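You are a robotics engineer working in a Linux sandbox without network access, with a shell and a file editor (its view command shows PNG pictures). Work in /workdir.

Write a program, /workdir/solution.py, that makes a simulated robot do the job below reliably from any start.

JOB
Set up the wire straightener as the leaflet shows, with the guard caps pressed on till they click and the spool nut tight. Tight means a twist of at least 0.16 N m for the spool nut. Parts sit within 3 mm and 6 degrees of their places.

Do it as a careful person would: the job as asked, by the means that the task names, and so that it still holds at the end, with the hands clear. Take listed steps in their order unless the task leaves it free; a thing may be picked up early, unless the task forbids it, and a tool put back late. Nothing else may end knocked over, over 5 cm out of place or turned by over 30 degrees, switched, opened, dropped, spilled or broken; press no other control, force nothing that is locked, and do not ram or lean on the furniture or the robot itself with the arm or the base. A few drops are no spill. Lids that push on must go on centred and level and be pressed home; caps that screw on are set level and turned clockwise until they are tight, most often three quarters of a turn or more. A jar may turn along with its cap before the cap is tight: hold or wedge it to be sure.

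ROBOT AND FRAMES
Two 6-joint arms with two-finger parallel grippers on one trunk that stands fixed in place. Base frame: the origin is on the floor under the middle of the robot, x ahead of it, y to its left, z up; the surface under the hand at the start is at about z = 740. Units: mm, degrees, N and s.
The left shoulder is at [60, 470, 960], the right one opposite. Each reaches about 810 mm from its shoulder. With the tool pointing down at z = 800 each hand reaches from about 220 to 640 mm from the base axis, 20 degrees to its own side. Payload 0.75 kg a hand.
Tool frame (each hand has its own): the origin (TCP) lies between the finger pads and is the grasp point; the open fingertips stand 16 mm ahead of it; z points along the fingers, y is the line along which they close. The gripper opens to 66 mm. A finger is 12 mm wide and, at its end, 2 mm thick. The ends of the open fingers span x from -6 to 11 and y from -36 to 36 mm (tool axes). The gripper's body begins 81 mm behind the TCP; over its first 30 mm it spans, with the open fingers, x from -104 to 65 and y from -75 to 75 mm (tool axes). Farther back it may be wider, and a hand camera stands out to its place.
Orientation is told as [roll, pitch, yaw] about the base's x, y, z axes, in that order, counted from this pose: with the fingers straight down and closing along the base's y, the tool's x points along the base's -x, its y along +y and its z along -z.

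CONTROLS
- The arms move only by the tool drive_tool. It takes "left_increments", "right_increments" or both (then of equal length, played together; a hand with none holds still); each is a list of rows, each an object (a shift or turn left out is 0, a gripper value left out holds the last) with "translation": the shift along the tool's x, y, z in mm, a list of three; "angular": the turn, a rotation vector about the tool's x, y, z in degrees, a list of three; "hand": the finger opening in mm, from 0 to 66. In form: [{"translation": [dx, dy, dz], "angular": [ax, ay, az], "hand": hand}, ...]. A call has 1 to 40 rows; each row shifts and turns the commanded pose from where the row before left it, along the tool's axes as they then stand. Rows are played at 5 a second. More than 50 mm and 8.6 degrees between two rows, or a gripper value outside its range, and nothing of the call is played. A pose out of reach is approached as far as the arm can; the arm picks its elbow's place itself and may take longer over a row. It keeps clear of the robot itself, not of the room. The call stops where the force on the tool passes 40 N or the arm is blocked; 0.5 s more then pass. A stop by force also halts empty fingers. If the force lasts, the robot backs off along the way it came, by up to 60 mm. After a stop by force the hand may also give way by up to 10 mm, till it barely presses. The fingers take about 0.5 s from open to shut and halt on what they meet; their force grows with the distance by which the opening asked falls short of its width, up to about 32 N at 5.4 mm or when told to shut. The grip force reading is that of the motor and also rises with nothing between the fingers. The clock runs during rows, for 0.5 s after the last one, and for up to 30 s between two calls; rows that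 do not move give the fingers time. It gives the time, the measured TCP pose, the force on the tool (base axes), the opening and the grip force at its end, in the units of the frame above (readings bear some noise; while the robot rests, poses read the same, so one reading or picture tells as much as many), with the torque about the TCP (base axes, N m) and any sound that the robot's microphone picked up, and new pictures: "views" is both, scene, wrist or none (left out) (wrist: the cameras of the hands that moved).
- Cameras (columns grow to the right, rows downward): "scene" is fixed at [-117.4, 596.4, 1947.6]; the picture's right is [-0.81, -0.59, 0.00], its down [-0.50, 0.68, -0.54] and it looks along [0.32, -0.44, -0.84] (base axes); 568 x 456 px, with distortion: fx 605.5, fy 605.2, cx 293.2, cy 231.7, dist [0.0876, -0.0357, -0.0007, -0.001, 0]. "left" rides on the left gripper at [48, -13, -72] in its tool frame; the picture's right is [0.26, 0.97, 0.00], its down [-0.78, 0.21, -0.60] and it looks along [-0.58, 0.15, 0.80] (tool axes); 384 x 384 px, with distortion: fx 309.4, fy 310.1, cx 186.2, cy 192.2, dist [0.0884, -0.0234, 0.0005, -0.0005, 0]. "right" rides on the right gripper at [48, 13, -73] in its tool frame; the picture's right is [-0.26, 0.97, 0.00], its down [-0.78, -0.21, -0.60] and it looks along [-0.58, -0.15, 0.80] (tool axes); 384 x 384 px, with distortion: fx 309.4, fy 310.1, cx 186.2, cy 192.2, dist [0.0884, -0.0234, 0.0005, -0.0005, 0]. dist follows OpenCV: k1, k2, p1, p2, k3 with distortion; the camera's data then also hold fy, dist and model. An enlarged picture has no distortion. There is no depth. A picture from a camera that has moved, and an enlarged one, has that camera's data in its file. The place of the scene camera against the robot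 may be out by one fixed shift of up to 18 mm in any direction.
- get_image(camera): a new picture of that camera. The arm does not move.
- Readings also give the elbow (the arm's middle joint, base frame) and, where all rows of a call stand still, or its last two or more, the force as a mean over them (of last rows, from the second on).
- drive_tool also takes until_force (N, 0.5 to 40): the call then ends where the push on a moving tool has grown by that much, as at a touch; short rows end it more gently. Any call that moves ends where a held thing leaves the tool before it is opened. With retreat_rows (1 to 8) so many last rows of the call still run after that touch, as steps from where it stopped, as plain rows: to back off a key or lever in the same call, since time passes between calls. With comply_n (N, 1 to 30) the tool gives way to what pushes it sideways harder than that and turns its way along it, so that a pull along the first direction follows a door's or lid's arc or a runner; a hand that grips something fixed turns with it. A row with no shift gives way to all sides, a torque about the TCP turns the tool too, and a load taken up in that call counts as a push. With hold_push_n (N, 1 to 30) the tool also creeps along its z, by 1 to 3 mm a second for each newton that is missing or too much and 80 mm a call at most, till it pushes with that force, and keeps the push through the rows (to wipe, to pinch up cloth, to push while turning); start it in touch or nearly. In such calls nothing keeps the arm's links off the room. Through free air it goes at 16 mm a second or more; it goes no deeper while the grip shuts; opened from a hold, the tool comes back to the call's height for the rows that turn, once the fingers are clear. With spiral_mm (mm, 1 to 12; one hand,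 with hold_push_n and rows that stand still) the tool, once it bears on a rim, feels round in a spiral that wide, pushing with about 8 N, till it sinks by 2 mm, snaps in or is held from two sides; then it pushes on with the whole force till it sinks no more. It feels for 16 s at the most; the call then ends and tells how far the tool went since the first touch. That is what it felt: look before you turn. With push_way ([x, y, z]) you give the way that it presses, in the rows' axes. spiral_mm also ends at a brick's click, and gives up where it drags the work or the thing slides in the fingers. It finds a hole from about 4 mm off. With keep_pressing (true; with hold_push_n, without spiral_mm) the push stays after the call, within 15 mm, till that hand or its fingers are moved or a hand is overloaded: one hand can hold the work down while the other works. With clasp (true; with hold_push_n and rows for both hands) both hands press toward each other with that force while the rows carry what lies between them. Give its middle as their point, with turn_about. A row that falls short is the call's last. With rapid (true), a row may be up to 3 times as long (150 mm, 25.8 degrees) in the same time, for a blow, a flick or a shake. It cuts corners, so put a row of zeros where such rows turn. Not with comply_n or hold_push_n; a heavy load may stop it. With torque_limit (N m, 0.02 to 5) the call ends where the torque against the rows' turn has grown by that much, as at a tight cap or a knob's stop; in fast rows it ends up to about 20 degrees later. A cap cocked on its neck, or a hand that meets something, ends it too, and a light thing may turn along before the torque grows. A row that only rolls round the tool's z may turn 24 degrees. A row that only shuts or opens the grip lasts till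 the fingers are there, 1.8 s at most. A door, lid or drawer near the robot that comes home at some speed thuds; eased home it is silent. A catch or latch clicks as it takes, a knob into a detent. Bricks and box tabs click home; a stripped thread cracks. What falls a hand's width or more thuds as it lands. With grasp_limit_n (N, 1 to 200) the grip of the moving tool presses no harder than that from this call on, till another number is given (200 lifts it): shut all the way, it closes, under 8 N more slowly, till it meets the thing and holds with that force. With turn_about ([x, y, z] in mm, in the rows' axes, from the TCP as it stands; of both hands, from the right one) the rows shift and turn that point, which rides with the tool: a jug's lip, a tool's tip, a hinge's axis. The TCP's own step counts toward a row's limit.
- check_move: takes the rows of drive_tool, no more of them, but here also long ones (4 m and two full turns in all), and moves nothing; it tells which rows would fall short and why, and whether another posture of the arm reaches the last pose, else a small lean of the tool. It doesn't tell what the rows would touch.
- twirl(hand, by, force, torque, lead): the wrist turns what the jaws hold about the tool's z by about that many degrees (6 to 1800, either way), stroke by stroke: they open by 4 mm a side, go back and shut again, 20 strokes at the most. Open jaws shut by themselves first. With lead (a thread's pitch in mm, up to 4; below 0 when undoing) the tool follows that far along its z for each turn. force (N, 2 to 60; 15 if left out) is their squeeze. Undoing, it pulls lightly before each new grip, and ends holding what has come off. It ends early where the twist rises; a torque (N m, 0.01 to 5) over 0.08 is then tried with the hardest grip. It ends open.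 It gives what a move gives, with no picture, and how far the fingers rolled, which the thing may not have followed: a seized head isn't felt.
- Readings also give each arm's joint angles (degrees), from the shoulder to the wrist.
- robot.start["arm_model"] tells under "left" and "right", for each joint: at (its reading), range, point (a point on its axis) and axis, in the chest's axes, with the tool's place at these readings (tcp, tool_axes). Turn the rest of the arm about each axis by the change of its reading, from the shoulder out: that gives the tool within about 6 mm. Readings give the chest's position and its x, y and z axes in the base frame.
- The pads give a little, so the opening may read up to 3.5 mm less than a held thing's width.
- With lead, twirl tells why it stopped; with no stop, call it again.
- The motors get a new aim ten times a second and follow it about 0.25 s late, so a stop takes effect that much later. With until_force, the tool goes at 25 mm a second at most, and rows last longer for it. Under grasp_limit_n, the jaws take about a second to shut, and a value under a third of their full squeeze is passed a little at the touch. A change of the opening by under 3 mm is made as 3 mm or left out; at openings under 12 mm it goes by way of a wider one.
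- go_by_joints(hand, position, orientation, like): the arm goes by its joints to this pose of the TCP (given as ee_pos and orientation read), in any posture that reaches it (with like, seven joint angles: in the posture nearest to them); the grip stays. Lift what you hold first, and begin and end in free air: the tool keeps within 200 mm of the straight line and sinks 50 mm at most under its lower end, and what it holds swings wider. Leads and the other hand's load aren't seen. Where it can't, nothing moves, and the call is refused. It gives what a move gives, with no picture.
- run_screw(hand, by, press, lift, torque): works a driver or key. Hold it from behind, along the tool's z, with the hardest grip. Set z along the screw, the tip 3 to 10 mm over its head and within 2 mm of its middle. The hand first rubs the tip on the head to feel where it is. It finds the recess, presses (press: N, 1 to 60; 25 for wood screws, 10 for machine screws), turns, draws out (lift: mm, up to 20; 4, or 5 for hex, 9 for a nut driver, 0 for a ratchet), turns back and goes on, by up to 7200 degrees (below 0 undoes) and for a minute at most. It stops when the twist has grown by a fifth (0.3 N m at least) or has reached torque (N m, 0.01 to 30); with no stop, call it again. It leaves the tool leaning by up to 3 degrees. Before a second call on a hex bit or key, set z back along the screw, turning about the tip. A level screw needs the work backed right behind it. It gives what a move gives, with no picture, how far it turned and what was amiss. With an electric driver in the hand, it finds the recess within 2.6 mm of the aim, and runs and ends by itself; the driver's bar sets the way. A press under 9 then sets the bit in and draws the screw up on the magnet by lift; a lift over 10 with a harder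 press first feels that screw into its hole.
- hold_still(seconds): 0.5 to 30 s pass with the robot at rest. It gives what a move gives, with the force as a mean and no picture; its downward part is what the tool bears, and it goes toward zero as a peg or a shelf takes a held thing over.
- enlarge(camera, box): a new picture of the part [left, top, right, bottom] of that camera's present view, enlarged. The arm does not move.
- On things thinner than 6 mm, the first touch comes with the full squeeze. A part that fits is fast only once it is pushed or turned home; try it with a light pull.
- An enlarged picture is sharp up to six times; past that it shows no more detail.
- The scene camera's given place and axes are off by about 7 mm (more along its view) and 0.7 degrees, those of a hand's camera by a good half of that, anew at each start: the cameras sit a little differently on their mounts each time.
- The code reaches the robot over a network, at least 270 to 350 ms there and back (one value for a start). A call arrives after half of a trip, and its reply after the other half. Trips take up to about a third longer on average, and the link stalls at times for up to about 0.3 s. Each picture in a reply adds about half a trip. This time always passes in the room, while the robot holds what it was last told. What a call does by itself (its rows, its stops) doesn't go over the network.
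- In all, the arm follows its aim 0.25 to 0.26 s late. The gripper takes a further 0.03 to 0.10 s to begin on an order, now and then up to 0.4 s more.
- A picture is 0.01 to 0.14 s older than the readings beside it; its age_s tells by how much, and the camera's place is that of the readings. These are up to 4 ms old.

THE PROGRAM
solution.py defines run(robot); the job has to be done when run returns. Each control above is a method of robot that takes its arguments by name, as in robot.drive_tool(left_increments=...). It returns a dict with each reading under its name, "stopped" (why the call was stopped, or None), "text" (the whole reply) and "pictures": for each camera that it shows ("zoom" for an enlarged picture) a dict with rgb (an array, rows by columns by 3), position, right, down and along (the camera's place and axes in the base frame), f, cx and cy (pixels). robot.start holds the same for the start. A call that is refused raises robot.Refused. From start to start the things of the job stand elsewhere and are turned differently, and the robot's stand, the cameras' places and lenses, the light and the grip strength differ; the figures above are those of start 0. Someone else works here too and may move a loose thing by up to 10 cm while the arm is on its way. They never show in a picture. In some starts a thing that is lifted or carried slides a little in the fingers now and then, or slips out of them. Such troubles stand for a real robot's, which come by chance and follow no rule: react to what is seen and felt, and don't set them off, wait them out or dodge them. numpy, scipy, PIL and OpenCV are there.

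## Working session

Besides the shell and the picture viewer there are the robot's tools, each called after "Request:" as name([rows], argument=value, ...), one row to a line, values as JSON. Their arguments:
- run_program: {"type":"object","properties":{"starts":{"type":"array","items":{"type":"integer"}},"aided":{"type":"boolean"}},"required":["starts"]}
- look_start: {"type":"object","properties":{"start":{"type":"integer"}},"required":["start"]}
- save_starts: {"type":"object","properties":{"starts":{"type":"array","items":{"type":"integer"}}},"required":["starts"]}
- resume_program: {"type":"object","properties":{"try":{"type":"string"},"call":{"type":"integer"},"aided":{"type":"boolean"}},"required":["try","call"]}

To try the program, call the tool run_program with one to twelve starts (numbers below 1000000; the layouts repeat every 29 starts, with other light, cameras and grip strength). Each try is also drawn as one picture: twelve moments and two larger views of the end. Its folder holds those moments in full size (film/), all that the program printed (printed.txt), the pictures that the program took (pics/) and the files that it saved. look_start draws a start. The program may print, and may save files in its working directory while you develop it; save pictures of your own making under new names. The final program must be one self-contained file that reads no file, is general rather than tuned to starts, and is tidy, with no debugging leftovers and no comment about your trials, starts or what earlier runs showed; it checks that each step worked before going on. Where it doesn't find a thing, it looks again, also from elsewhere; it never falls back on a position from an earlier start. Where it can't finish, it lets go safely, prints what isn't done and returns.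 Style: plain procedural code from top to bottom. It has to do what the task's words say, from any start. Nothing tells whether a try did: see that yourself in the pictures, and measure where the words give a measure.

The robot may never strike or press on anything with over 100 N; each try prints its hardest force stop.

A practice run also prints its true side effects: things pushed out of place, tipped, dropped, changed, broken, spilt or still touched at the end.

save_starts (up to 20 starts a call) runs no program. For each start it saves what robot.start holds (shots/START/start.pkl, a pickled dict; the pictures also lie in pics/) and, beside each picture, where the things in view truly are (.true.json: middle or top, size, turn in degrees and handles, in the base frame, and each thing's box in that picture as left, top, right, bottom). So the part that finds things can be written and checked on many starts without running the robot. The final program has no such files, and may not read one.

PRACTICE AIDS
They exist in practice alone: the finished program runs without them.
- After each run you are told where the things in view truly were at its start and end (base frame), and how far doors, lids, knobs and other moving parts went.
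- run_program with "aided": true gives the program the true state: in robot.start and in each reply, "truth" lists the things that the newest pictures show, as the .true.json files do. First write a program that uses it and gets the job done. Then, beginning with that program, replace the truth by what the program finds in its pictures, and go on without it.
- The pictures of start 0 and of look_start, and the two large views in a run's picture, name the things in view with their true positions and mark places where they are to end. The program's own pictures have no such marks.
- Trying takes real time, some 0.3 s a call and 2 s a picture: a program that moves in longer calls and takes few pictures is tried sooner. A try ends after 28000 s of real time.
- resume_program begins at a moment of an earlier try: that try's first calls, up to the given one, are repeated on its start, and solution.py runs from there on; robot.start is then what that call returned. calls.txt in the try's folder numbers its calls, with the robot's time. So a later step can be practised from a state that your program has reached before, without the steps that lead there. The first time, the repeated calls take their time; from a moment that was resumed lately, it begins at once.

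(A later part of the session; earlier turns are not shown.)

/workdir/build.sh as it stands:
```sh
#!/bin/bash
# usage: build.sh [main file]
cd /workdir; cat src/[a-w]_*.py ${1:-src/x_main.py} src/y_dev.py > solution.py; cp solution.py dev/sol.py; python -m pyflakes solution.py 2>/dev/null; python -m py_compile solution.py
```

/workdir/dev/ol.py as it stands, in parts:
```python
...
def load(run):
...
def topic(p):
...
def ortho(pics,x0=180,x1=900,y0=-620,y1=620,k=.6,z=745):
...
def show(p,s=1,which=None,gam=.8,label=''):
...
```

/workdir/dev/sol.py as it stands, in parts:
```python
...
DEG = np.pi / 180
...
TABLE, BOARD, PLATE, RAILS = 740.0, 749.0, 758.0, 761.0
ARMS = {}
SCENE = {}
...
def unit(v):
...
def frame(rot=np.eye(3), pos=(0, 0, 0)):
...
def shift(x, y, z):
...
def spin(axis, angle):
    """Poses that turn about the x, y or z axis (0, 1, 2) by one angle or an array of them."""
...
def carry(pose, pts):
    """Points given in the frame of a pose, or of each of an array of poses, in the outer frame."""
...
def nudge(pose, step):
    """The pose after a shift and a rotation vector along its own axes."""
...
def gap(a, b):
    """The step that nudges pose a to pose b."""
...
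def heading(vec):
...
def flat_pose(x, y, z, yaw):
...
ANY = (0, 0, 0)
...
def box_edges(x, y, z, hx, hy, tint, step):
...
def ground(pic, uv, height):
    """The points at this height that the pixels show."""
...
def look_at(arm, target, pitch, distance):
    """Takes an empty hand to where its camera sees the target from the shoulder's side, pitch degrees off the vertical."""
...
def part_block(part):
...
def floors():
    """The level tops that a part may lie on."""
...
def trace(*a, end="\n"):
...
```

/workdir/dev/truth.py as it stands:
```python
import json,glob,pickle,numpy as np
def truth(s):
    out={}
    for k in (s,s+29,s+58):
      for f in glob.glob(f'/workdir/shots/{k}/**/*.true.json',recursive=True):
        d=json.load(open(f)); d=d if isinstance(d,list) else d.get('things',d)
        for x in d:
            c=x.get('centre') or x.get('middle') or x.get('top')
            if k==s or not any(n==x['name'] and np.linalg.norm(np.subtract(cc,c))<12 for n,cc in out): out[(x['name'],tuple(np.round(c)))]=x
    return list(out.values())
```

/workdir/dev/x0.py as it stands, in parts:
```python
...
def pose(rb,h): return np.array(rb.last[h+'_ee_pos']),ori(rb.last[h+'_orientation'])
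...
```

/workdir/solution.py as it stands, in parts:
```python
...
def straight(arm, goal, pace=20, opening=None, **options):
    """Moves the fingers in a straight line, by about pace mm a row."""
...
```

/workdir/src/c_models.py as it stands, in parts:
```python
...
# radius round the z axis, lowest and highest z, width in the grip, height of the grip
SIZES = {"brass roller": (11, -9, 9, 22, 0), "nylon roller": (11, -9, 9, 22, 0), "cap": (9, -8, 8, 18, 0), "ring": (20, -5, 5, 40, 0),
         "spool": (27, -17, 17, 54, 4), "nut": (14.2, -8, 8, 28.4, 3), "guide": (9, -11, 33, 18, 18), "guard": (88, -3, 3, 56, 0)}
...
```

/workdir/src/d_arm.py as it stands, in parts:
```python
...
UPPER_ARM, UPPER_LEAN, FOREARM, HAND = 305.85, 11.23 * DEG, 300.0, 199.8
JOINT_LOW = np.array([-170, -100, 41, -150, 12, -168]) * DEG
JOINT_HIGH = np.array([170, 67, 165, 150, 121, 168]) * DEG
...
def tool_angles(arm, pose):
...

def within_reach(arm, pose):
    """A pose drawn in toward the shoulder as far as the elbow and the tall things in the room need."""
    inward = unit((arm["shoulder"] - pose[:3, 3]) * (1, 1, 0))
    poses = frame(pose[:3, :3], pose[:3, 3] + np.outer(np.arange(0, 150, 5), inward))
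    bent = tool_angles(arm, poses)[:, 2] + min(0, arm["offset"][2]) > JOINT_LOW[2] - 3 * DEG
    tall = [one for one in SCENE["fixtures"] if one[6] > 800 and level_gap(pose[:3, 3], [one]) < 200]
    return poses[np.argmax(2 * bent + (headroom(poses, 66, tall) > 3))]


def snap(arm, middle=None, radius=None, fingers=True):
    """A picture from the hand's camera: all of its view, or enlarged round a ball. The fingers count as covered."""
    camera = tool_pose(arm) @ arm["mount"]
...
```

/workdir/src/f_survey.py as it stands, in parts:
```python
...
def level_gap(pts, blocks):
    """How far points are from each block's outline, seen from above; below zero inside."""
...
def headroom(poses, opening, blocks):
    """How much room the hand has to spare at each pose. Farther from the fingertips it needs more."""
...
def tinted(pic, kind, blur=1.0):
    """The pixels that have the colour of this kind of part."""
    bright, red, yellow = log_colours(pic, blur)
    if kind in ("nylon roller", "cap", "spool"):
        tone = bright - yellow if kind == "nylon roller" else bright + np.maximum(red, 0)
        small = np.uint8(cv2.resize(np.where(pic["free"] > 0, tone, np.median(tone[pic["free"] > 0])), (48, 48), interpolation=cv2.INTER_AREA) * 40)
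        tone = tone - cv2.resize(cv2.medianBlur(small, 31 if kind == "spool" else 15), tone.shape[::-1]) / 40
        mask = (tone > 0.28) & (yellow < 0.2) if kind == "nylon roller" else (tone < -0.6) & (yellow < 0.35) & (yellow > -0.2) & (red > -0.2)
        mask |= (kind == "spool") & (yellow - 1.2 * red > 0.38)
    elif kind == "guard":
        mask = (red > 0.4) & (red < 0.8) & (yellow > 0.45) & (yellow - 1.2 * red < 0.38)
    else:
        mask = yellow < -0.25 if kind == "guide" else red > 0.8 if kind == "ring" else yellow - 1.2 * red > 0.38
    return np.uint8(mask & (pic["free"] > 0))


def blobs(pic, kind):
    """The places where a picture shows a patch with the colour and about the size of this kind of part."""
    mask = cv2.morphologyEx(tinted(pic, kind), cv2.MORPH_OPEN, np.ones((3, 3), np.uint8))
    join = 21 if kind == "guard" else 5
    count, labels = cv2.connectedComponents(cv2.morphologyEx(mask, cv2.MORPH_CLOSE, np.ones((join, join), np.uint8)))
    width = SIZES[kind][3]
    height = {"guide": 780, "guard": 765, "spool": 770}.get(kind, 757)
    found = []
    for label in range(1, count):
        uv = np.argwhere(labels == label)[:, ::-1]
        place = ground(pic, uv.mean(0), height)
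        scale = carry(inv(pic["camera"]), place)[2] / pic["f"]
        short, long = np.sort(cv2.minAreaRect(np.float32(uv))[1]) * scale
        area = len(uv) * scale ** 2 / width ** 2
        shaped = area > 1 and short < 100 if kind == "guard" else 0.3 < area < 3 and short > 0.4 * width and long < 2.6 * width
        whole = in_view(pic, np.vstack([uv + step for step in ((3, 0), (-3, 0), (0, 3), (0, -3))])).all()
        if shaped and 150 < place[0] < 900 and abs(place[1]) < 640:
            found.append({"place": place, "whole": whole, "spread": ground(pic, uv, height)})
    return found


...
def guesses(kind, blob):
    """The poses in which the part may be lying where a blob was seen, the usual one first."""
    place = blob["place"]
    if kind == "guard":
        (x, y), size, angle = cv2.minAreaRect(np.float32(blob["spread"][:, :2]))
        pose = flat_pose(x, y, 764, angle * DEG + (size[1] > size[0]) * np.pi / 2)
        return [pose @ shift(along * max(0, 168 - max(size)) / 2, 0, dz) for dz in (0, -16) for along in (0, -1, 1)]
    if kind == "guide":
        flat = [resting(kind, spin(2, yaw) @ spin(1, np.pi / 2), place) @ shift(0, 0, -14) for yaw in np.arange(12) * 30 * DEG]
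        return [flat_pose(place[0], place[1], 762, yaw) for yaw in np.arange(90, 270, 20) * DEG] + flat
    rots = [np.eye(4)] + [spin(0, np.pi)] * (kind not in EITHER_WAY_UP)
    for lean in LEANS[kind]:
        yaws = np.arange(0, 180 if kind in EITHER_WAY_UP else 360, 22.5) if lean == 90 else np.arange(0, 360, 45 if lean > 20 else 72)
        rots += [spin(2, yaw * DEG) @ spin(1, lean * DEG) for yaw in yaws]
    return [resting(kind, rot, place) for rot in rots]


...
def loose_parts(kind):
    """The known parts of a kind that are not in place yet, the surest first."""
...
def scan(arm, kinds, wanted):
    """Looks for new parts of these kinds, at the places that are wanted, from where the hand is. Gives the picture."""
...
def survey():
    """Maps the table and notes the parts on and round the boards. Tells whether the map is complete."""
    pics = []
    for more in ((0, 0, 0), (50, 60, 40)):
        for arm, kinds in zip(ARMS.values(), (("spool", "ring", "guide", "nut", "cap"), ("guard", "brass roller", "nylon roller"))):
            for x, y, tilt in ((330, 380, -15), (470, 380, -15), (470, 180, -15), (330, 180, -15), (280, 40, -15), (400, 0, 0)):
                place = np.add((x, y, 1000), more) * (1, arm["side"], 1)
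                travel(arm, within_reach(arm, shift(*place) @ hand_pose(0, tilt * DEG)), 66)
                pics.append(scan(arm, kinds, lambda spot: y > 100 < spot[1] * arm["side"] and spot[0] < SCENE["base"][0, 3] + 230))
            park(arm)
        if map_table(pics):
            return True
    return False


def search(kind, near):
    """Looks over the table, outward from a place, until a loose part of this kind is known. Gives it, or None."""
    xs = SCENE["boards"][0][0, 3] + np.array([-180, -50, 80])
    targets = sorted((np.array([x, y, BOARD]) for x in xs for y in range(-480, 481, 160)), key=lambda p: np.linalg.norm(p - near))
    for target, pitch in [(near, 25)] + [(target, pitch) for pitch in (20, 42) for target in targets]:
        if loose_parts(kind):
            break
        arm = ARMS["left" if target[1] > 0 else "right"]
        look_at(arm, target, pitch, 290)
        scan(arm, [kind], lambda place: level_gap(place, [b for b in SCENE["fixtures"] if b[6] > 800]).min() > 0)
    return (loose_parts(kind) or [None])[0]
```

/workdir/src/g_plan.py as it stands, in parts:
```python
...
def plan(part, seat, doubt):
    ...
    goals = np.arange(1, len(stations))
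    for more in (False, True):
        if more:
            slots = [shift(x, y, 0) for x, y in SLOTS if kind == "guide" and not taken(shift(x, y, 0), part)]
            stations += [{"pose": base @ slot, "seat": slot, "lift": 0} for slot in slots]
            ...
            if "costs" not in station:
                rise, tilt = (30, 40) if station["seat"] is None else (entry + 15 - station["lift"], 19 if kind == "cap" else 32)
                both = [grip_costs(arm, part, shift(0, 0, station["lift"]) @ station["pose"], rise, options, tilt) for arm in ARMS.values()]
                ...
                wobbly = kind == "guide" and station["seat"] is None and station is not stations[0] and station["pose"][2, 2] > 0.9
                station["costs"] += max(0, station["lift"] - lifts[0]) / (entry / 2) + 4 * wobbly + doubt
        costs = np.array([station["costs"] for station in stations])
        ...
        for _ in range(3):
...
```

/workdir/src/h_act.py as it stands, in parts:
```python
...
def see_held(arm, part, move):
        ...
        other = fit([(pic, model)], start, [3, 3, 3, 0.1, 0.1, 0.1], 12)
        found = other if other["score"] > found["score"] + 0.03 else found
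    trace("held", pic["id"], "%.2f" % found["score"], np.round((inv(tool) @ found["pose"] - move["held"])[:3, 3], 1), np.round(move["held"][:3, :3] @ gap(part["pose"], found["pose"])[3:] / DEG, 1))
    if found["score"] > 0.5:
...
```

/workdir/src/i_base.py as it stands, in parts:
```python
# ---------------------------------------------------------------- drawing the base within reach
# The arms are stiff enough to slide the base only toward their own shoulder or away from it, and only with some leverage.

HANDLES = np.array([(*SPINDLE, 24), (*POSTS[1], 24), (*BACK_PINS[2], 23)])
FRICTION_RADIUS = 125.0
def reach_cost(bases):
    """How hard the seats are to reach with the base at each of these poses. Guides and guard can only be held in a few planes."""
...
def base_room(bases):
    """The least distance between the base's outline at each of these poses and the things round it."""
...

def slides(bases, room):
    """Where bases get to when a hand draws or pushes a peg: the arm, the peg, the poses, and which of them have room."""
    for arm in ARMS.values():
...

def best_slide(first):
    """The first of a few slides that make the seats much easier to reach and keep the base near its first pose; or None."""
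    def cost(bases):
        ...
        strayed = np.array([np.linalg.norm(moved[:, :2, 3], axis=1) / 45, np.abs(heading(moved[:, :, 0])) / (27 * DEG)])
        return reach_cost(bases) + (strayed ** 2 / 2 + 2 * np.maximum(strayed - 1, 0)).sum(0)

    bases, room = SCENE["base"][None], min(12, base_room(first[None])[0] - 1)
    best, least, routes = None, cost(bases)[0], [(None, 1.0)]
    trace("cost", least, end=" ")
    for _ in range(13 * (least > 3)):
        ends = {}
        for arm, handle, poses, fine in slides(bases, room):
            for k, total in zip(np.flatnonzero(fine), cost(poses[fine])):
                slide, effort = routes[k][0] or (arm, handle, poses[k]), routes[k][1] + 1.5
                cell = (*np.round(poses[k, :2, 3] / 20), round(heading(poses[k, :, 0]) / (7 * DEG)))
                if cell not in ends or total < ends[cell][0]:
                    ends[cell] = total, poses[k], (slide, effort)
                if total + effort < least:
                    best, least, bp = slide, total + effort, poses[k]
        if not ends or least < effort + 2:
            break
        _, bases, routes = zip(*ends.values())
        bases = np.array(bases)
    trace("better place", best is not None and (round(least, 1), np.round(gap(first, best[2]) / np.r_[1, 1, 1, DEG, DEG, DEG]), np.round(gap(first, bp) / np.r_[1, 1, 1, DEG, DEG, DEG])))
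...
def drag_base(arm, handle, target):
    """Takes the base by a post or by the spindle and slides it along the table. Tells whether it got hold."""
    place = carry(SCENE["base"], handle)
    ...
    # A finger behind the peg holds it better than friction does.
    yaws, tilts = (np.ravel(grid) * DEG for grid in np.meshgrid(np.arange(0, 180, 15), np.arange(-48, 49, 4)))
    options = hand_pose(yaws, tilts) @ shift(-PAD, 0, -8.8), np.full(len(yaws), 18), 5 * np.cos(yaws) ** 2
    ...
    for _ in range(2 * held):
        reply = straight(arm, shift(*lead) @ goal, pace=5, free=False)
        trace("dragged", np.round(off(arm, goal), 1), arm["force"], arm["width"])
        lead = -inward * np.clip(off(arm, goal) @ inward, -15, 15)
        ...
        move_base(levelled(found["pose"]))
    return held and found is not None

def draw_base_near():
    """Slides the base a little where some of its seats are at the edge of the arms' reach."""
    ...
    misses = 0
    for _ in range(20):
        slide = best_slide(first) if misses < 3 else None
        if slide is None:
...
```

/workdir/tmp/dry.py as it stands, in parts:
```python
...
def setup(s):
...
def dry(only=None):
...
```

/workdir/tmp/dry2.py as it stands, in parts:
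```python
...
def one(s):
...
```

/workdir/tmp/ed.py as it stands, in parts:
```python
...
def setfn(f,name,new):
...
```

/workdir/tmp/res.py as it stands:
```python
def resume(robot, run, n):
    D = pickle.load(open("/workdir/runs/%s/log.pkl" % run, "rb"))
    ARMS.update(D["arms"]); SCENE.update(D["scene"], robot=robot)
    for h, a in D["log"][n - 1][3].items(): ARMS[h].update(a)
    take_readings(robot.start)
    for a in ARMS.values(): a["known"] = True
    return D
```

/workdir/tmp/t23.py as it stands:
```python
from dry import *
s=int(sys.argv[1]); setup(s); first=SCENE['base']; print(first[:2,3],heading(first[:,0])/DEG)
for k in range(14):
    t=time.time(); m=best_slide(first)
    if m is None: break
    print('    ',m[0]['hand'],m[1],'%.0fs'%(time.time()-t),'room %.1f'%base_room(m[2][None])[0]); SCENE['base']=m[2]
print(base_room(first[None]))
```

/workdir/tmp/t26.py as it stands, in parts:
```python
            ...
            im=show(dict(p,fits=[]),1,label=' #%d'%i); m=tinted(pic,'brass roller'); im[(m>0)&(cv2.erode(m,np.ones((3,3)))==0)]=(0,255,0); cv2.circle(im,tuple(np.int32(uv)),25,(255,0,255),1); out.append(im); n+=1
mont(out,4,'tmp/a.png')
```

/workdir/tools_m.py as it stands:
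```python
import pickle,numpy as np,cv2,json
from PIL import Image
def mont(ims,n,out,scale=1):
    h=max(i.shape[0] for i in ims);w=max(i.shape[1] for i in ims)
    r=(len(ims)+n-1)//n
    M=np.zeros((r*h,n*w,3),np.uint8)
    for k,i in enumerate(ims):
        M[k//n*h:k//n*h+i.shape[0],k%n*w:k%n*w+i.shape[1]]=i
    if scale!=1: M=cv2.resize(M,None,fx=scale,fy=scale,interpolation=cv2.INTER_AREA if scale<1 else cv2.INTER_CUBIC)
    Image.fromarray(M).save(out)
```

```bash
cd /workdir && cat > tmp/e1.py <<'E'
import sys; sys.path.insert(0,'/workdir/tmp'); from ed import *
G='/workdir/src/g_plan.py'; H='/workdir/src/h_act.py'; F='/workdir/src/f_survey.py'; I='/workdir/src/i_base.py'; D='/workdir/src/d_arm.py'; C='/workdir/src/c_models.py'
sub(C,'"cap": (9, -8, 8, 18, 0)','"cap": (9, -8, 8, 18, 2)')
sub(G,'19 if kind == "cap"','16 if kind == "cap"')
sub(G,'4 * wobbly','6 * wobbly')
sub(H,'''        found = other if other["score"] > found["score"] + 0.03 else found
    trace("held"''','''        turned = np.linalg.norm(gap(part["pose"], other["pose"])[3:])
        found = other if other["score"] > found["score"] + 0.03 + turned / 4 else found
    trace("held"''')
# masks
sub(F,'''    if kind in ("nylon roller", "cap", "spool"):
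        tone''','''    golden = (yellow - 1.2 * red > 0.38) & (red > -0.08)
    if kind in ("nylon roller", "cap", "spool"):
        tone''')
sub(F,'(kind == "spool") & (yellow - 1.2 * red > 0.38)','(kind == "spool") & golden')
sub(F,'else yellow - 1.2 * red > 0.38\n','else golden\n')
# lying guide
sub(F,'''found.append({"place": place, "whole": whole, "spread": ground(pic, uv, height)})''','''found.append({"place": place, "whole": whole, "spread": ground(pic, uv, height), "low": ground(pic, uv.mean(0), BOARD)})''')
sub(F,'''spin(1, np.pi / 2), place) @ shift(0, 0, -14) for yaw in np.arange(12) * 30 * DEG]''','''spin(1, np.pi / 2), blob["low"]) @ shift(0, 0, -13) for yaw in np.arange(18) * 20 * DEG]''')
setfn(F,'search','''
def search(kind, near):
    """Looks over the table twice, outward from a place, until a loose part of this kind is known. Gives it, or None."""
    targets = [near]
    for xs, ys in (((-170, -45, 80), range(-480, 481, 160)), ((-110, 15, 130), range(-400, 401, 160))):
        targets += sorted((np.array([SCENE["boards"][0][0, 3] + x, y, BOARD]) for x in xs for y in ys), key=lambda p: np.linalg.norm(p - near))
    for target in targets:
        if loose_parts(kind):
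            break
        arm = ARMS["left" if target[1] > 0 else "right"]
        look_at(arm, target, np.clip(np.linalg.norm((target - arm["shoulder"])[:2]) / 12 - 16, 0, 42), 290)
        scan(arm, [kind], lambda place: level_gap(place, [b for b in SCENE["fixtures"] if b[6] > 800]).min() > 0)
    return (loose_parts(kind) or [None])[0]
''')
sub(D,'JOINT_LOW = np.array([-170, -100, 41,','JOINT_LOW = np.array([-170, -21, 41,')
setfn(D,'within_reach','''
def within_reach(arm, pose):
    """A pose drawn in toward the shoulder as far as the elbow and the tall things in the room need,
    or pushed out till the elbow no longer stands out behind."""
    inward = unit((arm["shoulder"] - pose[:3, 3]) * (1, 1, 0))
    poses = frame(pose[:3, :3], pose[:3, 3] + np.outer(np.r_[0:150:5, -10:-200:-10], inward))
    q = tool_angles(arm, poses)
    bent = (q[:, 2] + min(0, arm["offset"][2]) > JOINT_LOW[2] - 3 * DEG) & (q[:, 1] > JOINT_LOW[1])
    tall = [one for one in SCENE["fixtures"] if one[6] > 800 and level_gap(pose[:3, 3], [one]) < 200]
    return poses[np.argmax(2 * bent + (headroom(poses, 66, tall) > 3))]
''')
# pulls only
sub(I,'# The arms are stiff enough to slide the base only toward their own shoulder or away from it, and only with some leverage.','# An arm is stiff enough to slide the base only by pulling toward its own shoulder, and only with some leverage.')
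setfn(I,'slides','''
def slides(bases, room, leverage):
    """Where bases get to when a hand pulls a peg: the arm, the peg, the poses, and which of them can be had."""
    for arm in ARMS.values():
        for handle in HANDLES:
            poses, fine = bases, True
            for _ in range(6):
                peg = carry(poses, [handle])[:, 0]
                way = (arm["shoulder"] - peg) * (1, 1, 0)
                lever = np.cross(peg - poses[:, :3, 3], unit(way))[:, 2] / FRICTION_RADIUS
                move = 15 / (1 + lever ** 2)
                poses = frame(pos=unit(way) * move[:, None]) @ poses @ spin(2, move * lever / FRICTION_RADIUS)
                fine = fine & (np.linalg.norm(way, axis=1) < 715) & (np.abs(lever) > leverage) & (base_room(poses) > room)
                yield arm, handle, poses, fine
''')
sub(I,'def best_slide(first):','def best_slide(first, leverage):')
sub(I,'slides(bases, room):\n            for k','slides(bases, room, leverage):\n            for k')
sub(I,'(strayed ** 2 / 2 + 2 * np.maximum(strayed - 1, 0)).sum(0)','(strayed + np.maximum(strayed - 1, 0) / 2).sum(0)')
sub(I,'best_slide(first) if misses < 3','best_slide(first, 0.42 + 0.06 * misses) if misses < 4')
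sub(I,'''Tells whether it got hold."""''','''Tells whether it came along."""''')
sub(I,'''    return held and found is not None''','''    return (carry(SCENE["base"], handle) - place) @ step > step @ step / 4''')
E
./py tmp/e1.py && ./build.sh && sed -i 's/best_slide(first)/best_slide(first,.42)/' tmp/dry2.py tmp/t23.py tmp/t25.py && ./py tmp/dry2.py 3 4 5 6 7 9 13 17 19 20 23 25 27; ./py tmp/t23.py 17 | cut -c1-160
```

```text
 3 cost 71.9>1.1 drags 2 moved [-16. -80. -30.] gui: l19(18>18) r11(36>36) | gui: l8(18>18) | gua: r11(24>24)
 4 cost 34.6>1.4 drags 4 moved [-19. -83.  16.] gui: l16(18>18) r8(30>30) | gui: l7(18>18) | gua: r13(8>8)
 5 cost 4.5>0.6 drags 1 moved [ 13.  29. -14.] gui: l16(0>0) r10(11>11) | gui: l6(6>6) | gua: r9(3>3)
 6 cost 1.3>1.3 drags 0 moved [ 0.  0. -0.] gui: l24(11>11) r6(11>11) | gui: l7(24>24) | gua: r12(18>18)
 7 cost 0.3>0.3 drags 0 moved [-0.  0.  0.] gui: l24(0>0) r6(11>11) | gui: l7(18>18) | gua: r9(29>29)
 9 cost 11.7>0.3 drags 1 moved [-30. -27. -13.] gui: l17(18>18) r9(24>24) | gui: l8(18>18) | gua: r7(6>6)
13 cost 0.2>0.2 drags 0 moved [ 0. -0.  0.] gui: l24(6>6) r6(6>6) | gui: l7(11>11) | gua: r9(24>24)
17 cost 71.9>26.5 drags 2 moved [-48. -27.  11.] gui: FAIL | gui: l13(36>36) | gua: r13(24>24)
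19 cost 2.4>2.4 drags 0 moved [0. 0. 0.] gui: l21(29>29) r11(30>30) | gui: l9(29>29) | gua: r7(11>11)
20 cost 0.2>0.2 drags 0 moved [0. 0. 0.] gui: l20(11>11) r13(36>36) | gui: l7(11>11) | gua: r9(24>24) | cap none
23 cost 2.2>2.2 drags 0 moved [-0.  0.  0.] gui: l16(18>18) r8(24>24) | gui: l7(18>18) | gua: r11(8>8)
25 cost 4.4>0.2 drags 1 moved [ 25. -27.  13.] gui: l7(11>11) | gui: l7(6>6) | gua: r8(24>24)
27 cost 4.8>0.2 drags 1 moved [ 21. -28.  14.] gui: l7(18>18) | gui: l7(6>6) | gua: r7(18>18)
[554. -26.] 11.0
[0 0] cost 71.89730839864535 [0 0] better place (np.float64(32.3), array([-3.,  7.,  0.,  0.,  0., -3.]), array([-48., -27.,   0.,   0.,   0.,  11.]))
     left [-125.    0.   24.] 1s room 47.9
[0 0] cost 73.0675466951733 [0 0] better place (np.float64(30.8), array([-48., -27.,   0.,   0.,   0.,  11.]), array([-48., -27.,   0.,   0.,   0.,  11.]))
     right [-125.    0.   24.] 2s room 12.3
[0 0] cost 28.26069379610213 [0 0] better place False
[52.07]
```

```bash
cd /workdir && cat > tmp/t29.py <<'E'
from ol import *
D=load('020_start133'); P=[topic(p) for p in D['pics'][19:50] if p['f']<330 and p['call']<93]
im,f=ortho(P,200,850,-450,450,.9,745)
for x in range(250,850,50): cv2.putText(im,str(x),f(x,440),0,.4,(255,0,0),1); cv2.line(im,f(x,400),f(x,380),(255,0,0),1)
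best=sorted((p for p in D['pics'][:19] if p['f']<330 and p['fits'] and p['base'] is not None),key=lambda p:-p['camera'][2,2])[:2]
side=np.vstack([cv2.resize(show(dict(p,fits=[]),1),(292,292)) for p in best]); 
h=min(len(im),len(side)); cv2.imwrite('tmp/a.png',np.hstack([np.uint8(np.clip(im[:h],0,255)),side[:h]])[...,::-1])
E
./py tmp/t29.py; ls runs/020_start133/film | head -20
```

```text
00_0s.png
01_31s.png
02_60s.png
03_101s.png
04_132s.png
05_168s.png
06_216s.png
07_276s.png
08_349s.png
09_490s.png
10_611s.png
11_720s.png
```

View /workdir/tmp/a.png

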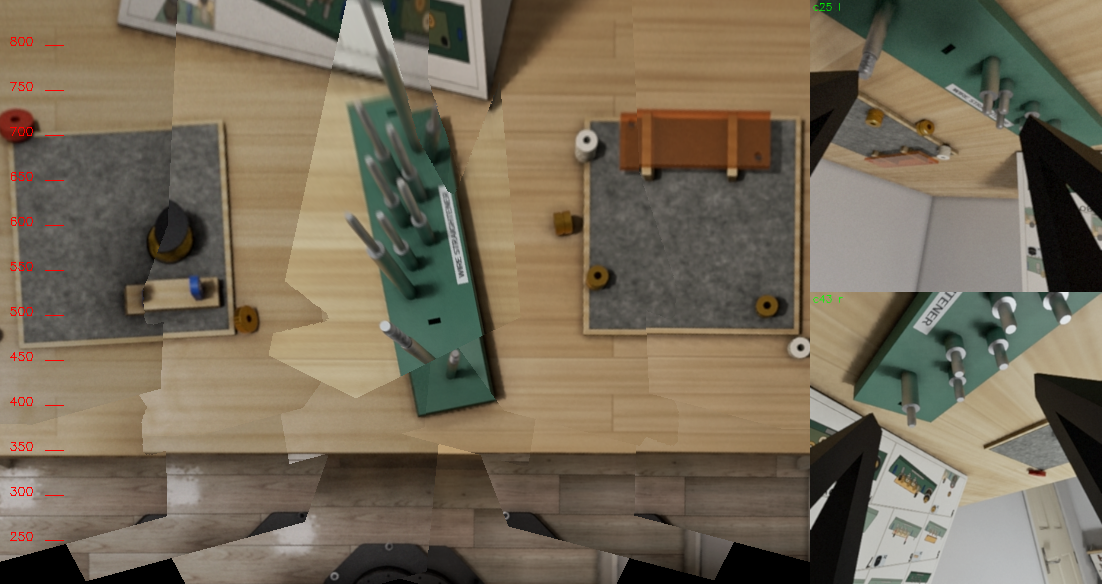

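```bash
cd /workdir && cat > tmp/e1.py <<'E'
import sys; sys.path.insert(0,'/workdir/tmp'); from ed import *
I='/workdir/src/i_base.py'
sub(I,'# An arm is stiff enough to slide the base only by pulling toward its own shoulder, and only with some leverage.','# An arm can slide the base only toward its own shoulder or away from it, and only with leverage; a push needs more of it.')
setfn(I,'slides','''
def slides(bases, room, leverage):
    """Where bases get to when a hand pulls or pushes a peg: the arm, the peg, the poses, which of them can be had, and the effort."""
    for arm in ARMS.values():
        for handle in HANDLES:
            for step, count, least, effort in ((18, 5, leverage, 1.5), (-20, 2, 0.85, 2)):
                poses, fine = bases, True
                for _ in range(count):
                    peg = carry(poses, [handle])[:, 0]
                    way = (arm["shoulder"] - peg) * (1, 1, 0)
                    lever = np.cross(peg - poses[:, :3, 3], unit(way))[:, 2] / FRICTION_RADIUS
                    move = step / (1 + lever ** 2)
                    poses = frame(pos=unit(way) * move[:, None]) @ poses @ spin(2, move * lever / FRICTION_RADIUS)
                    fine = fine & (np.linalg.norm(way, axis=1) - min(step, 0) < 718) & (np.abs(lever) > least) & (base_room(poses) > room)
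                    yield arm, handle, poses, fine, effort
''')
sub(I,'for arm, handle, poses, fine in slides(','for arm, handle, poses, fine, more in slides(')
sub(I,'routes[k][1] + 1.5','routes[k][1] + more')
sub(I,'''                if cell not in ends or total < ends[cell][0]:
                    ends[cell] = total, poses[k], (slide, effort)''','''                if cell not in ends or total + effort < ends[cell][0]:
                    ends[cell] = total + effort, poses[k], (slide, effort)''')
sub(I,'''        if not ends or least < effort + 2:
            break
        _, bases, routes = zip(*ends.values())
''','''        ends = [end for end in ends.values() if end[2][1] + 2 < least]
        if not ends:
            break
        _, bases, routes = zip(*ends)
''')
E
./py tmp/e1.py && ./build.sh && cat > tmp/t30.py <<'E'
from dry import *
import io
from multiprocessing import Pool
def one(a):
    s,seed=a; sol._tf=io.StringIO(); setup(s); rng=np.random.default_rng(seed)
    SCENE['base']=SCENE['base']@flat_pose(*rng.normal(0,3,2),0,rng.normal(0,.5)*DEG); SCENE['boards']=[shift(*rng.normal(0,3,2),0)@b for b in SCENE['boards']]
    first=SCENE['base']; txt=''; t=time.time()
    for k in range(20):
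        m=best_slide(first,.42)
        if m is None: break
        arm,h,P=m; peg=carry(SCENE['base'],h); pull=(carry(P,h)-peg)@(arm['shoulder']-peg)>0
        txt+=' %s%d%s%.0f'%(arm['hand'][0],h[0],'<' if pull else '>',np.linalg.norm(carry(P,h)-peg))
        g=gap(SCENE['base'],P)*(rng.uniform(.8,1) if pull else rng.uniform(.5,.9)); g[:2]+=rng.normal(0,2,2); g[5]+=rng.normal(0,1)*DEG
        SCENE['base']=nudge(SCENE['base'],g)
    return '%d %.1f %s%s %.0fs %s'%(s,reach_cost(SCENE['base'][None])[0],np.int32(gap(first,SCENE['base'])/np.r_[1,1,1,DEG,DEG,DEG])[[0,1,5]],txt,time.time()-t,dry(('guide',)))
if __name__=='__main__':
    with Pool(2) as P:
        for r in P.imap(one,[(17,k) for k in range(6)]+[(3,0),(3,1),(4,0),(4,1),(9,0)]): print(r,flush=True)
E
./py tmp/t30.py
```

```text
17 1.2 [-74  41 -71] l-125<55 l-125<56 r-125>41 r-125>40 r104<54 r-125>40 r76<90 19s gui: l16(6>6) r9(30>30) | gui: l7(6>6)
17 2.1 [-67  15  38] l-125<55 r-125<19 r-125<38 l-125>41 l76<18 l-125>40 l-125>40 l76<90 20s gui: l12(30>30) | gui: l7(24>24)
17 1.2 [-67  31  40] l-125<93 r-125<56 l-125>41 l76<18 l-125>40 l-125>40 l76<90 15s gui: l11(24>24) | gui: l7(24>24)
17 1.5 [-68  45  37] l-125<93 r-125<56 l-125>41 l76<18 l-125>40 l-125>40 l76<90 19s gui: l11(24>24) | gui: l7(24>24)
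17 0.1 [-78  49 -77] l-125<93 l-125<19 r-125>41 r-125>20 l-125<19 r-125>20 r-125>20 r-125>20 r104<90 r104<72 23s gui: l17(11>11) r10(30>30) | gui: l7(11>11)
17 56.8 [-30  34 -11] l-125<93 r-125>41 r-125>41 r-125<91 r-125<19 15s gui: FAIL | gui: l8(18>18)
3 2.3 [-18 -73 -24] r104<36 r76<90 3s gui: l18(18>18) r10(36>36) | gui: l7(18>18)
3 2.6 [-14 -76 -24] r104<36 r76<90 3s gui: l18(18>18) r10(36>36) | gui: l7(18>18)
4 4.0 [-14 -67  22] r-125<90 r-125<54 l-125<38 4s gui: l18(18>18) r10(36>36) | gui: l7(18>18)
4 1.7 [ -5 -83  24] r-125<90 r-125<72 l-125<38 r76<18 5s gui: l18(24>24) r10(30>30) | gui: l8(24>24)
9 0.4 [-27 -25 -11] r104<56 0s gui: l17(18>18) r9(30>30) | gui: l8(18>18)
```

```bash
cd /workdir && cat > tmp/e1.py <<'E'
import sys; sys.path.insert(0,'/workdir/tmp'); from ed import *
I='/workdir/src/i_base.py'
sub(I,'''    bases, room = SCENE["base"][None], min(12, base_room(first[None])[0] - 1)
''','''    bases = SCENE["base"][None]
    room = min(12, base_room(first[None])[0] - 1, max(4, base_room(bases)[0] - 1))
''')
E
./py tmp/e1.py && ./build.sh && sed -i 's/\[(17,k) for k in range(6)\].*\]): print/[(17,k) for k in range(5,17)]): print/; s/%.0fs %s/%.0fs room %.0f %s/; s/time.time()-t,dry/time.time()-t,base_room(SCENE["base"][None])[0],dry/' tmp/t30.py && ./py tmp/t30.py | cut -c1-200
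```

```text
17 56.8 [-30  34 -11] l-125<93 r-125>41 r-125>41 r-125<91 r-125<19 15s room 16 gui: FAIL | gui: l8(18>18)
17 3.0 [-62  18  35] l-125<55 r-125<56 l-125>20 l76<18 l-125>40 l-125>40 l76<72 15s room 16 gui: l11(24>24) | gui: l8(30>30)
17 0.0 [-86  40 -74] l-125<93 r-125>41 r-125>20 l-125<19 r-125>40 r104<90 r104<54 16s room 18 gui: l16(6>6) r9(30>30) | gui: l7(6>6)
17 54.6 [-30  33 -10] l-125<93 r-125>21 r-125>20 r-125<73 15s room 17 gui: FAIL | gui: l8(18>18)
17 24.8 [-44 -35  11] r-125<76 8s room 12 gui: FAIL | gui: l13(36>36)
17 0.6 [-75  43 -72] l-125<93 r-125>41 l-125<19 r-125>40 r-125>20 r104<54 r104<90 14s room 19 gui: l16(6>6) r9(30>30) | gui: l7(6>6)
17 2.4 [-71   4  39] l-125<55 r-125<57 r-125<19 l-125>20 l-125>40 l-125>20 l-125<36 l-125>20 l76<18 l-125>20 l-125>20 l76<72 32s room 16 gui: l13(30>30) | gui: l8(24>24)
17 3.8 [-58  13  33] l-125<55 r-125<56 l-125>41 l-125>20 l76<18 l-125>40 l76<72 15s room 14 gui: l12(30>30) | gui: l8(30>30)
17 5.4 [-49  45  28] l-125<93 r-125>41 r-125<55 l76<18 l-125>41 l-125>41 l-125>40 l76<90 23s room 19 gui: l9(30>30) | gui: l10(24>24)
17 1.6 [-70  30  38] l-125<37 r-125<76 l76<18 l-125>40 l-125>40 l76<90 15s room 20 gui: l11(24>24) | gui: l7(24>24)
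17 50.4 [-35  42 -11] l-125<93 r-125>41 r-125>40 r-125<91 13s room 10 gui: FAIL | gui: l8(18>18)
17 55.7 [-26  45 -14] l-125<18 l-125<56 l76<18 16s room 14 gui: FAIL | gui: l8(18>18)
```

```bash
cd /workdir && cat > tmp/e1.py <<'E'
import sys; sys.path.insert(0,'/workdir/tmp'); from ed import *
I='/workdir/src/i_base.py'
sub(I,'(-20, 2, 0.85, 2)','(-20, 2, leverage + 0.25, 2)')
sub(I,'''        reply = straight(arm, shift(*lead) @ goal, pace=5, free=False)
''','''        # Pulling lifts the peg a little by itself, which eases the slide; a push has to be given that lift.
        reply = straight(arm, shift(*lead) @ goal, pace=5, free=False, push=-12 * (step @ inward < 0))
''')
E
./py tmp/e1.py && ./build.sh && cat build.sh && cat tmp/res.py >> solution.py && cat >> solution.py <<'E'

def _run(robot):
    D = resume(robot, "020_start133", 93)
    SCENE["base"] = [p for p in D["pics"] if p["call"] <= 93][-1]["base"]
    draw_base_near()
    trace("final", reach_cost(SCENE["base"][None]))
E
sed -n 92,95p runs/020_start133/calls.txt | cut -c1-100; ./py tmp/t30.py | cut -c1-200
```

```text
#!/bin/bash
# usage: build.sh [main file]
cd /workdir; cat src/[a-w]_*.py ${1:-src/x_main.py} src/y_dev.py > solution.py; cp solution.py dev/sol.py; python -m pyflakes solution.py 2>/dev/null; python -m py_compile solution.py
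92 167.7 s drive_tool
93 168.7 s drive_tool
94 179.2 s drive_tool
95 180.2 s drive_tool
17 1.4 [-60  35  40] l-125<93 r-125>41 r-125<55 l-125>42 l-125>41 l76<18 l-125>41 l-125>41 l76<18 l-125>40 l-125>40 l76<90 30s room 17 gui: l11(24>24) | gui: l7(24>24)
17 31.8 [-42 -31  12] l-125<55 l-125>42 l-125>41 l-125<18 r-125<76 19s room 21 gui: FAIL | gui: l13(36>36)
17 0.0 [-86  40 -74] l-125<93 r-125>41 r-125>20 l-125<19 r-125>40 r104<90 r104<54 22s room 18 gui: l16(6>6) r9(30>30) | gui: l7(6>6)
17 1.0 [-60  45  40] l-125<93 r-125>21 r-125<55 l-125>42 l76<18 l-125>41 l-125>41 l-125>40 l76<54 l-125>40 l104<91 24s room 15 gui: l10(24>24) | gui: l7(18>18)
17 4.5 [-45  29  31] l-125<74 r-125>21 r-125<37 l-125>21 r-125>21 l76<18 l-125>42 l76<18 l-125>41 l-125>41 l-125>40 l-125>40 l76<90 35s room 19 gui: l9(30>30) | gui: l11(24>24)
17 0.6 [-75  43 -72] l-125<93 r-125>41 l-125<19 r-125>40 r-125>20 r104<54 r104<90 15s room 19 gui: l16(6>6) r9(30>30) | gui: l7(6>6)
17 2.4 [-71   4  39] l-125<55 r-125<57 r-125<19 l-125>20 l-125>40 l-125>20 l-125<36 l-125>20 l76<18 l-125>20 l-125>20 l76<72 31s room 16 gui: l13(30>30) | gui: l8(24>24)
17 3.8 [-58  13  33] l-125<55 r-125<56 l-125>41 l-125>20 l76<18 l-125>40 l76<72 18s room 14 gui: l12(30>30) | gui: l8(30>30)
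17 0.3 [-86  43  45] l-125<55 r-125>21 r-125>21 l-125>42 l-125<93 r-125<73 l-125>42 l-125>41 r-125<38 l-125>40 l76<18 l-125>40 l76<18 l104<91 34s room 10 gui: l11(24>24) | gui: l7(18>18)
17 1.6 [-70  30  38] l-125<37 r-125<76 l76<18 l-125>40 l-125>40 l76<90 14s room 20 gui: l11(24>24) | gui: l7(24>24)
17 1.7 [-59  41  35] l-125<93 r-125>41 r-125>40 r-125<91 l-125>42 l-125>41 l76<18 l-125>40 l-125>40 l76<90 24s room 12 gui: l10(24>24) | gui: l7(24>24)
17 3.1 [-51  35  32] l-125<18 r-125>21 l-125<37 l-125<19 r-125>41 r-125<74 r-125>21 l76<18 l-125>41 l-125>41 r-125<19 l-125>40 l-125>20 l76<36 l76<54 35s room 13 gui: l8(24>24) | gui: l10(24>24)
```

Request:
resume_program(try="020_start133", call=93)

```text
start 133: the program ran to its end; ended at 224 s after 24 calls; force stops 0; side effects: none; picture: runs/021_start133/film.png
truly, at the start (base frame, mm): straightener base middle [550.0, -26.0, 779.0], turned 11.0 degrees; brake ring middle [709.0, 429.0, 752.0], turned 123.0 degrees; wire spool middle [580.0, 259.0, 766.0], turned 20.0 degrees; brass roller middle [534.0, -213.0, 758.0], turned -59.0 degrees; nylon roller middle [674.0, -201.0, 758.0], turned -3.0 degrees; brass roller middle [597.0, -176.0, 750.0], turned 9.0 degrees; nylon roller middle [460.0, -439.0, 749.0], turned -158.0 degrees; brass roller middle [503.0, -402.0, 758.0], turned 89.0 degrees; roller guard middle [675.0, -320.0, 764.0], turned -90.0 degrees; wire guide middle [515.0, 289.0, 773.0], turned -87.0 degrees; wire guide middle [519.0, 225.0, 773.0], turned -87.0 degrees; spool nut middle [492.0, 178.0, 751.0], turned 168.0 degrees; guard cap middle [477.0, 459.0, 748.0], turned -153.0 degrees; guard cap middle [601.0, 464.0, 748.0], turned 15.0 degrees; spool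 board middle [589.0, 313.0, 751.0], turned -87.0 degrees; roller board middle [595.0, -320.0, 750.0], turned -90.0 degrees
truly, at the end (base frame, mm): straightener base middle [519.0, -61.0, 779.0], turned 22.0 degrees; brake ring middle [709.0, 429.0, 752.0], turned 123.0 degrees; wire spool middle [580.0, 259.0, 766.0], turned 20.0 degrees; brass roller middle [534.0, -213.0, 758.0], turned -59.0 degrees; nylon roller middle [674.0, -201.0, 758.0], turned -3.0 degrees; brass roller middle [597.0, -176.0, 750.0], turned 9.0 degrees; nylon roller middle [460.0, -439.0, 749.0], turned -158.0 degrees; brass roller middle [503.0, -402.0, 758.0], turned 89.0 degrees; roller guard middle [675.0, -320.0, 764.0], turned -90.0 degrees; wire guide middle [515.0, 289.0, 773.0], turned -87.0 degrees; wire guide middle [519.0, 225.0, 773.0], turned -87.0 degrees; spool nut middle [492.0, 178.0, 751.0], turned 168.0 degrees; guard cap middle [477.0, 459.0, 748.0], turned -153.0 degrees; guard cap middle [601.0, 464.0, 748.0], turned 15.0 degrees; spool board middle [589.0, 313.0, 751.0], turned -87.0 degrees; roller board middle [595.0, -320.0, 750.0], turned -90.0 degrees
```

```bash
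cd /workdir && cut -c1-170 runs/021_start133/trace.txt | sed 's/array//g; s/np.float64//g; s/  */ /g'; cat > tmp/t31.py <<'E'
from ol import *
D=load('021_start133'); cur=SCENE['base']; print(cur[:2,3],heading(cur[:,0])/DEG,base_room(cur[None]))
for arm,h,P,fine,e in slides(cur[None],12,.42):
    peg=carry(cur,h); print(arm['hand'][0],h[0],e,'far %.0f'%np.linalg.norm((peg-arm['shoulder'])[:2]),'lever %.2f'%(np.cross(peg-cur[:3,3],unit((arm['shoulder']-peg)*(1,1,0)))[2]/125),'room %.0f'%base_room(P)[0],fine,end=' | ') if np.linalg.norm(carry(P[0],h)-peg)<25 else 0
print()
outline=carry(cur,np.vstack(box_edges(0,0,0,160,45,ANY,18))[:,:3])
for b in floors()[:2]+SCENE['fixtures']+[part_block(p) for p in SCENE['parts']]:
    g=level_gap(outline,[b]).min()
    if g<70: print(np.round(b),round(g))
E
./py tmp/t31.py
```

```text
[0 0] cost 71.18888443451337 [0 0] better place ((18.4), ([-4., 9., 0., 0., 0., -4.]), ([-70., 0., 0., 0., 0., 34.]))
[0 0] drag left [-125. 0. 24.] [-7.14 16.84 0. ] 4.4 tilt 32 yaw 45 q2 59
[6 185] dragged [ 1. -2.4 -1.4] [ 14.2 -25.7 -12.5] 9.9
[11 193] spot 542 -17 [303. 90.] [(0.8), (0.39)]
[11 193] cost 75.51509310860628 [11 193] better place ((13.4), ([-43., -26., 0., 0., 0., 11.]), ([-75., 9., 0., 0., 0., 38.]))
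[11 193] drag right [-125. 0. 24.] [-27.74 -70.39 0. ] 2.2 tilt 12 yaw 105 q2 60
[18 214] dragged [9.4 4.5 3.7] [ 20.4 21.4 -11.5] 9.9
[19 216] dragged [ 4.1 -2.6 4.2] [19.5 20.4 -9.6] 9.9
[24 224] spot 516 -62 [314. 87.] [(0.68), (0.51)]
[24 224] cost 26.25983415955488 [24 224] better place False
[24 224] final [24.42]
[24 224] real 86
[509.73 -64.64] 22.0289887980049 [14.37]
l -125.0 1.5 far 671 lever -0.99 room 8 [False] | l -125.0 2 far 671 lever -0.99 room 22 [ True] | l 104.0 1.5 far 754 lever 0.69 room 8 [False] | l 104.0 2 far 754 lever 0.69 room 23 [False] | l 76.0 1.5 far 716 lever 0.59 room 7 [False] | l 76.0 2 far 716 lever 0.59 room 24 [False] | r -125.0 1.5 far 490 lever 0.42 room 6 [False] | r -125.0 2 far 490 lever 0.42 room 25 [False] | r 104.0 1.5 far 699 lever -0.36 room 1 [False] | r 104.0 2 far 699 lever -0.36 room 30 [False] | r 76.0 1.5 far 681 lever -0.11 room 0 [False] | r 76.0 2 far 681 lever -0.11 room 30 [False] | 
[ 599. -317.    0.  120.  120.    0.  749.] 66
```

```bash
cd /workdir && cat > tmp/e1.py <<'E'
import sys; sys.path.insert(0,'/workdir/tmp'); from ed import *
I='/workdir/src/i_base.py'
sub(I,'''        return reach_cost(bases) + (strayed''','''        hard = reach_cost(bases)
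        return hard + 2 * np.maximum(hard - 5, 0) + (strayed''')
sub(I,'range(13 * (least > 3))','range(16 * (least > 3))')
sub(I,'for _ in range(20):','for _ in range(24):')
E
./py tmp/e1.py && ./build.sh && sed -i 's/range(20)/range(24)/' tmp/t30.py tmp/dry2.py && cat > tmp/t31.py <<'E'
from ol import *
D=load('020_start133'); first=[p for p in D["pics"] if p["call"] <= 93][-1]["base"]
D=load('021_start133'); t=time.time(); print(best_slide(first,.42) is not None,time.time()-t)
E
./py tmp/t31.py; ./py tmp/t30.py | cut -c1-200
```

```text
[0 0] cost 65.09782081974679 [0 0] better place False
False 6.4200828075408936
17 1.4 [-60  35  40] l-125<93 r-125>41 r-125<55 l-125>42 l-125>41 l76<18 l-125>41 l-125>41 l76<18 l-125>40 l-125>40 l76<90 23s room 17 gui: l11(24>24) | gui: l7(24>24)
17 31.8 [-42 -31  12] l-125<55 l-125>42 l-125>41 l-125<18 r-125<76 16s room 21 gui: FAIL | gui: l13(36>36)
17 0.0 [-86  40 -74] l-125<93 r-125>41 r-125>20 l-125<19 r-125>40 r104<90 r104<54 23s room 18 gui: l16(6>6) r9(30>30) | gui: l7(6>6)
17 1.0 [-60  45  40] l-125<93 r-125>21 r-125<55 l-125>42 l76<18 l-125>41 l-125>41 l-125>40 l76<54 l-125>40 l104<91 23s room 15 gui: l10(24>24) | gui: l7(18>18)
17 4.5 [-45  29  31] l-125<74 r-125>21 r-125<37 l-125>21 r-125>21 l76<18 l-125>42 l76<18 l-125>41 l-125>41 l-125>40 l-125>40 l76<90 40s room 19 gui: l9(30>30) | gui: l11(24>24)
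17 0.6 [-75  43 -72] l-125<93 r-125>41 l-125<19 r-125>40 r-125>20 r104<54 r104<90 16s room 19 gui: l16(6>6) r9(30>30) | gui: l7(6>6)
17 2.4 [-71   4  39] l-125<55 r-125<57 r-125<19 l-125>20 l-125>40 l-125>20 l-125<36 l-125>20 l76<18 l-125>20 l-125>20 l76<72 32s room 16 gui: l13(30>30) | gui: l8(24>24)
17 3.8 [-58  13  33] l-125<55 r-125<56 l-125>41 l-125>20 l76<18 l-125>40 l76<72 18s room 14 gui: l12(30>30) | gui: l8(30>30)
17 0.3 [-86  43  45] l-125<55 r-125>21 r-125>21 l-125>42 l-125<93 r-125<73 l-125>42 l-125>41 r-125<38 l-125>40 l76<18 l-125>40 l76<18 l104<91 43s room 10 gui: l11(24>24) | gui: l7(18>18)
17 1.6 [-70  30  38] l-125<37 r-125<76 l76<18 l-125>40 l-125>40 l76<90 15s room 20 gui: l11(24>24) | gui: l7(24>24)
17 1.7 [-59  41  35] l-125<93 r-125>41 r-125>40 r-125<91 l-125>42 l-125>41 l76<18 l-125>40 l-125>40 l76<90 28s room 12 gui: l10(24>24) | gui: l7(24>24)
17 3.5 [-47  55  34] l-125<37 l-125<37 l-125>42 l-125<19 l76<18 l-125>42 l-125>41 l76<36 l-125>40 l-125>40 l76<72 31s room 16 gui: l7(24>24) | gui: l10(24>24)
```

```bash
cd /workdir && cat > tmp/e1.py <<'E'
import sys; sys.path.insert(0,'/workdir/tmp'); from ed import *
I='/workdir/src/i_base.py'
setfn(I,'slides','''
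def slides(bases, room, leverage):
    """Where bases get to when a hand pulls or pushes a peg: the arm, the peg, the poses, and the effort of getting to each."""
    for arm in ARMS.values():
        for handle in HANDLES:
            for step, count, least in ((18, 5, leverage), (-20, 2, leverage + 0.25)):
                poses, effort = bases, 0
                for _ in range(count):
                    peg = carry(poses, [handle])[:, 0]
                    way = (arm["shoulder"] - peg) * (1, 1, 0)
                    lever = np.cross(peg - poses[:, :3, 3], unit(way))[:, 2] / FRICTION_RADIUS
                    move, far = step / (1 + lever ** 2), np.linalg.norm(way, axis=1) - min(step, 0)
                    poses = frame(pos=unit(way) * move[:, None]) @ poses @ spin(2, move * lever / FRICTION_RADIUS)
                    possible = (far < 732) & (np.abs(lever) > least) & (base_room(poses) > room)
                    effort = np.maximum(effort, np.where(possible, 1.5 + (step < 0) + np.maximum(far - 708, 0) / 4, np.inf))
                    yield arm, handle, poses, effort
''')
sub(I,'''        for arm, handle, poses, fine, more in slides(bases, room, leverage):
''','''        for arm, handle, poses, more in slides(bases, room, leverage):
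            fine = np.isfinite(more)
''')
sub(I,'routes[k][1] + more','routes[k][1] + more[k]')
sub(I,'np.arange(-48, 49, 4)','np.arange(-52, 53, 4)')
E
./py tmp/e1.py && ./build.sh && ./py tmp/t31.py; ./py tmp/t30.py | cut -c1-200;  cat tmp/res.py >> solution.py && cat >> solution.py <<'E'

def _run(robot):
    D = resume(robot, "020_start133", 93)
    SCENE["base"] = [p for p in D["pics"] if p["call"] <= 93][-1]["base"]
    draw_base_near()
    trace("final", reach_cost(SCENE["base"][None]))
E
```

```text
[0 0] cost 65.09782081974679 [0 0] better place (np.float64(18.9), array([-44., -49.,   0.,   0.,   0.,  20.]), array([-73.,  -8.,   0.,   0.,   0.,  35.]))
True 3.058722734451294
17 4.3 [-51  24  31] r-125<38 l76<36 l-125>40 l-125>20 l76<72 11s room 16 gui: l9(30>30) | gui: l11(30>30)
17 1.6 [-74  13  41] r-125<76 l-125>40 l76<72 l104<54 10s room 13 gui: l12(30>30) | gui: l7(24>24)
17 3.4 [-64  16  33] r-125<38 l76<54 l-125>40 l-125>20 l76<72 13s room 12 gui: l11(24>24) | gui: l8(30>30)
17 2.2 [-53  30  38] r-125<38 l76<36 l-125>40 l-125>40 l76<90 8s room 22 gui: l11(30>30) | gui: l8(24>24)
17 2.8 [-61  20  35] r-125<38 l-125<55 l-125>41 l-125>41 l76<36 l-125>40 l76<72 21s room 10 gui: l11(24>24) | gui: l8(24>24)
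17 0.4 [-70  30  47] r-125<38 l76<36 l-125>40 l76<54 l-125>20 l104<72 13s room 19 gui: l12(30>30) | gui: l7(18>18)
17 1.2 [-67  24  40] r-125<57 l76<36 l-125>40 l76<90 8s room 18 gui: l12(30>30) | gui: l7(24>24)
17 3.9 [-59  12  33] r-125<57 l-125>40 l76<36 l-125>20 l76<54 11s room 13 gui: l12(30>30) | gui: l8(30>30)
17 5.1 [-68  10  32] l-125<55 r-125<75 l-125>40 l76<18 l-125>20 l76<54 15s room 13 gui: l12(30>30) | gui: l9(30>30)
17 2.6 [-74  13  37] r-125<76 l76<54 l-125>40 l76<54 8s room 18 gui: l12(30>30) | gui: l8(24>24)
17 1.6 [-59  30  39] r-125<38 l76<36 l-125>40 l-125>20 l76<72 11s room 19 gui: l12(30>30) | gui: l7(24>24)
17 0.7 [-76  22  43] r-125<38 r-125<19 l-125>40 l76<36 l-125>40 l76<36 l76<54 14s room 8 gui: l12(30>30) | gui: l7(18>18)
```

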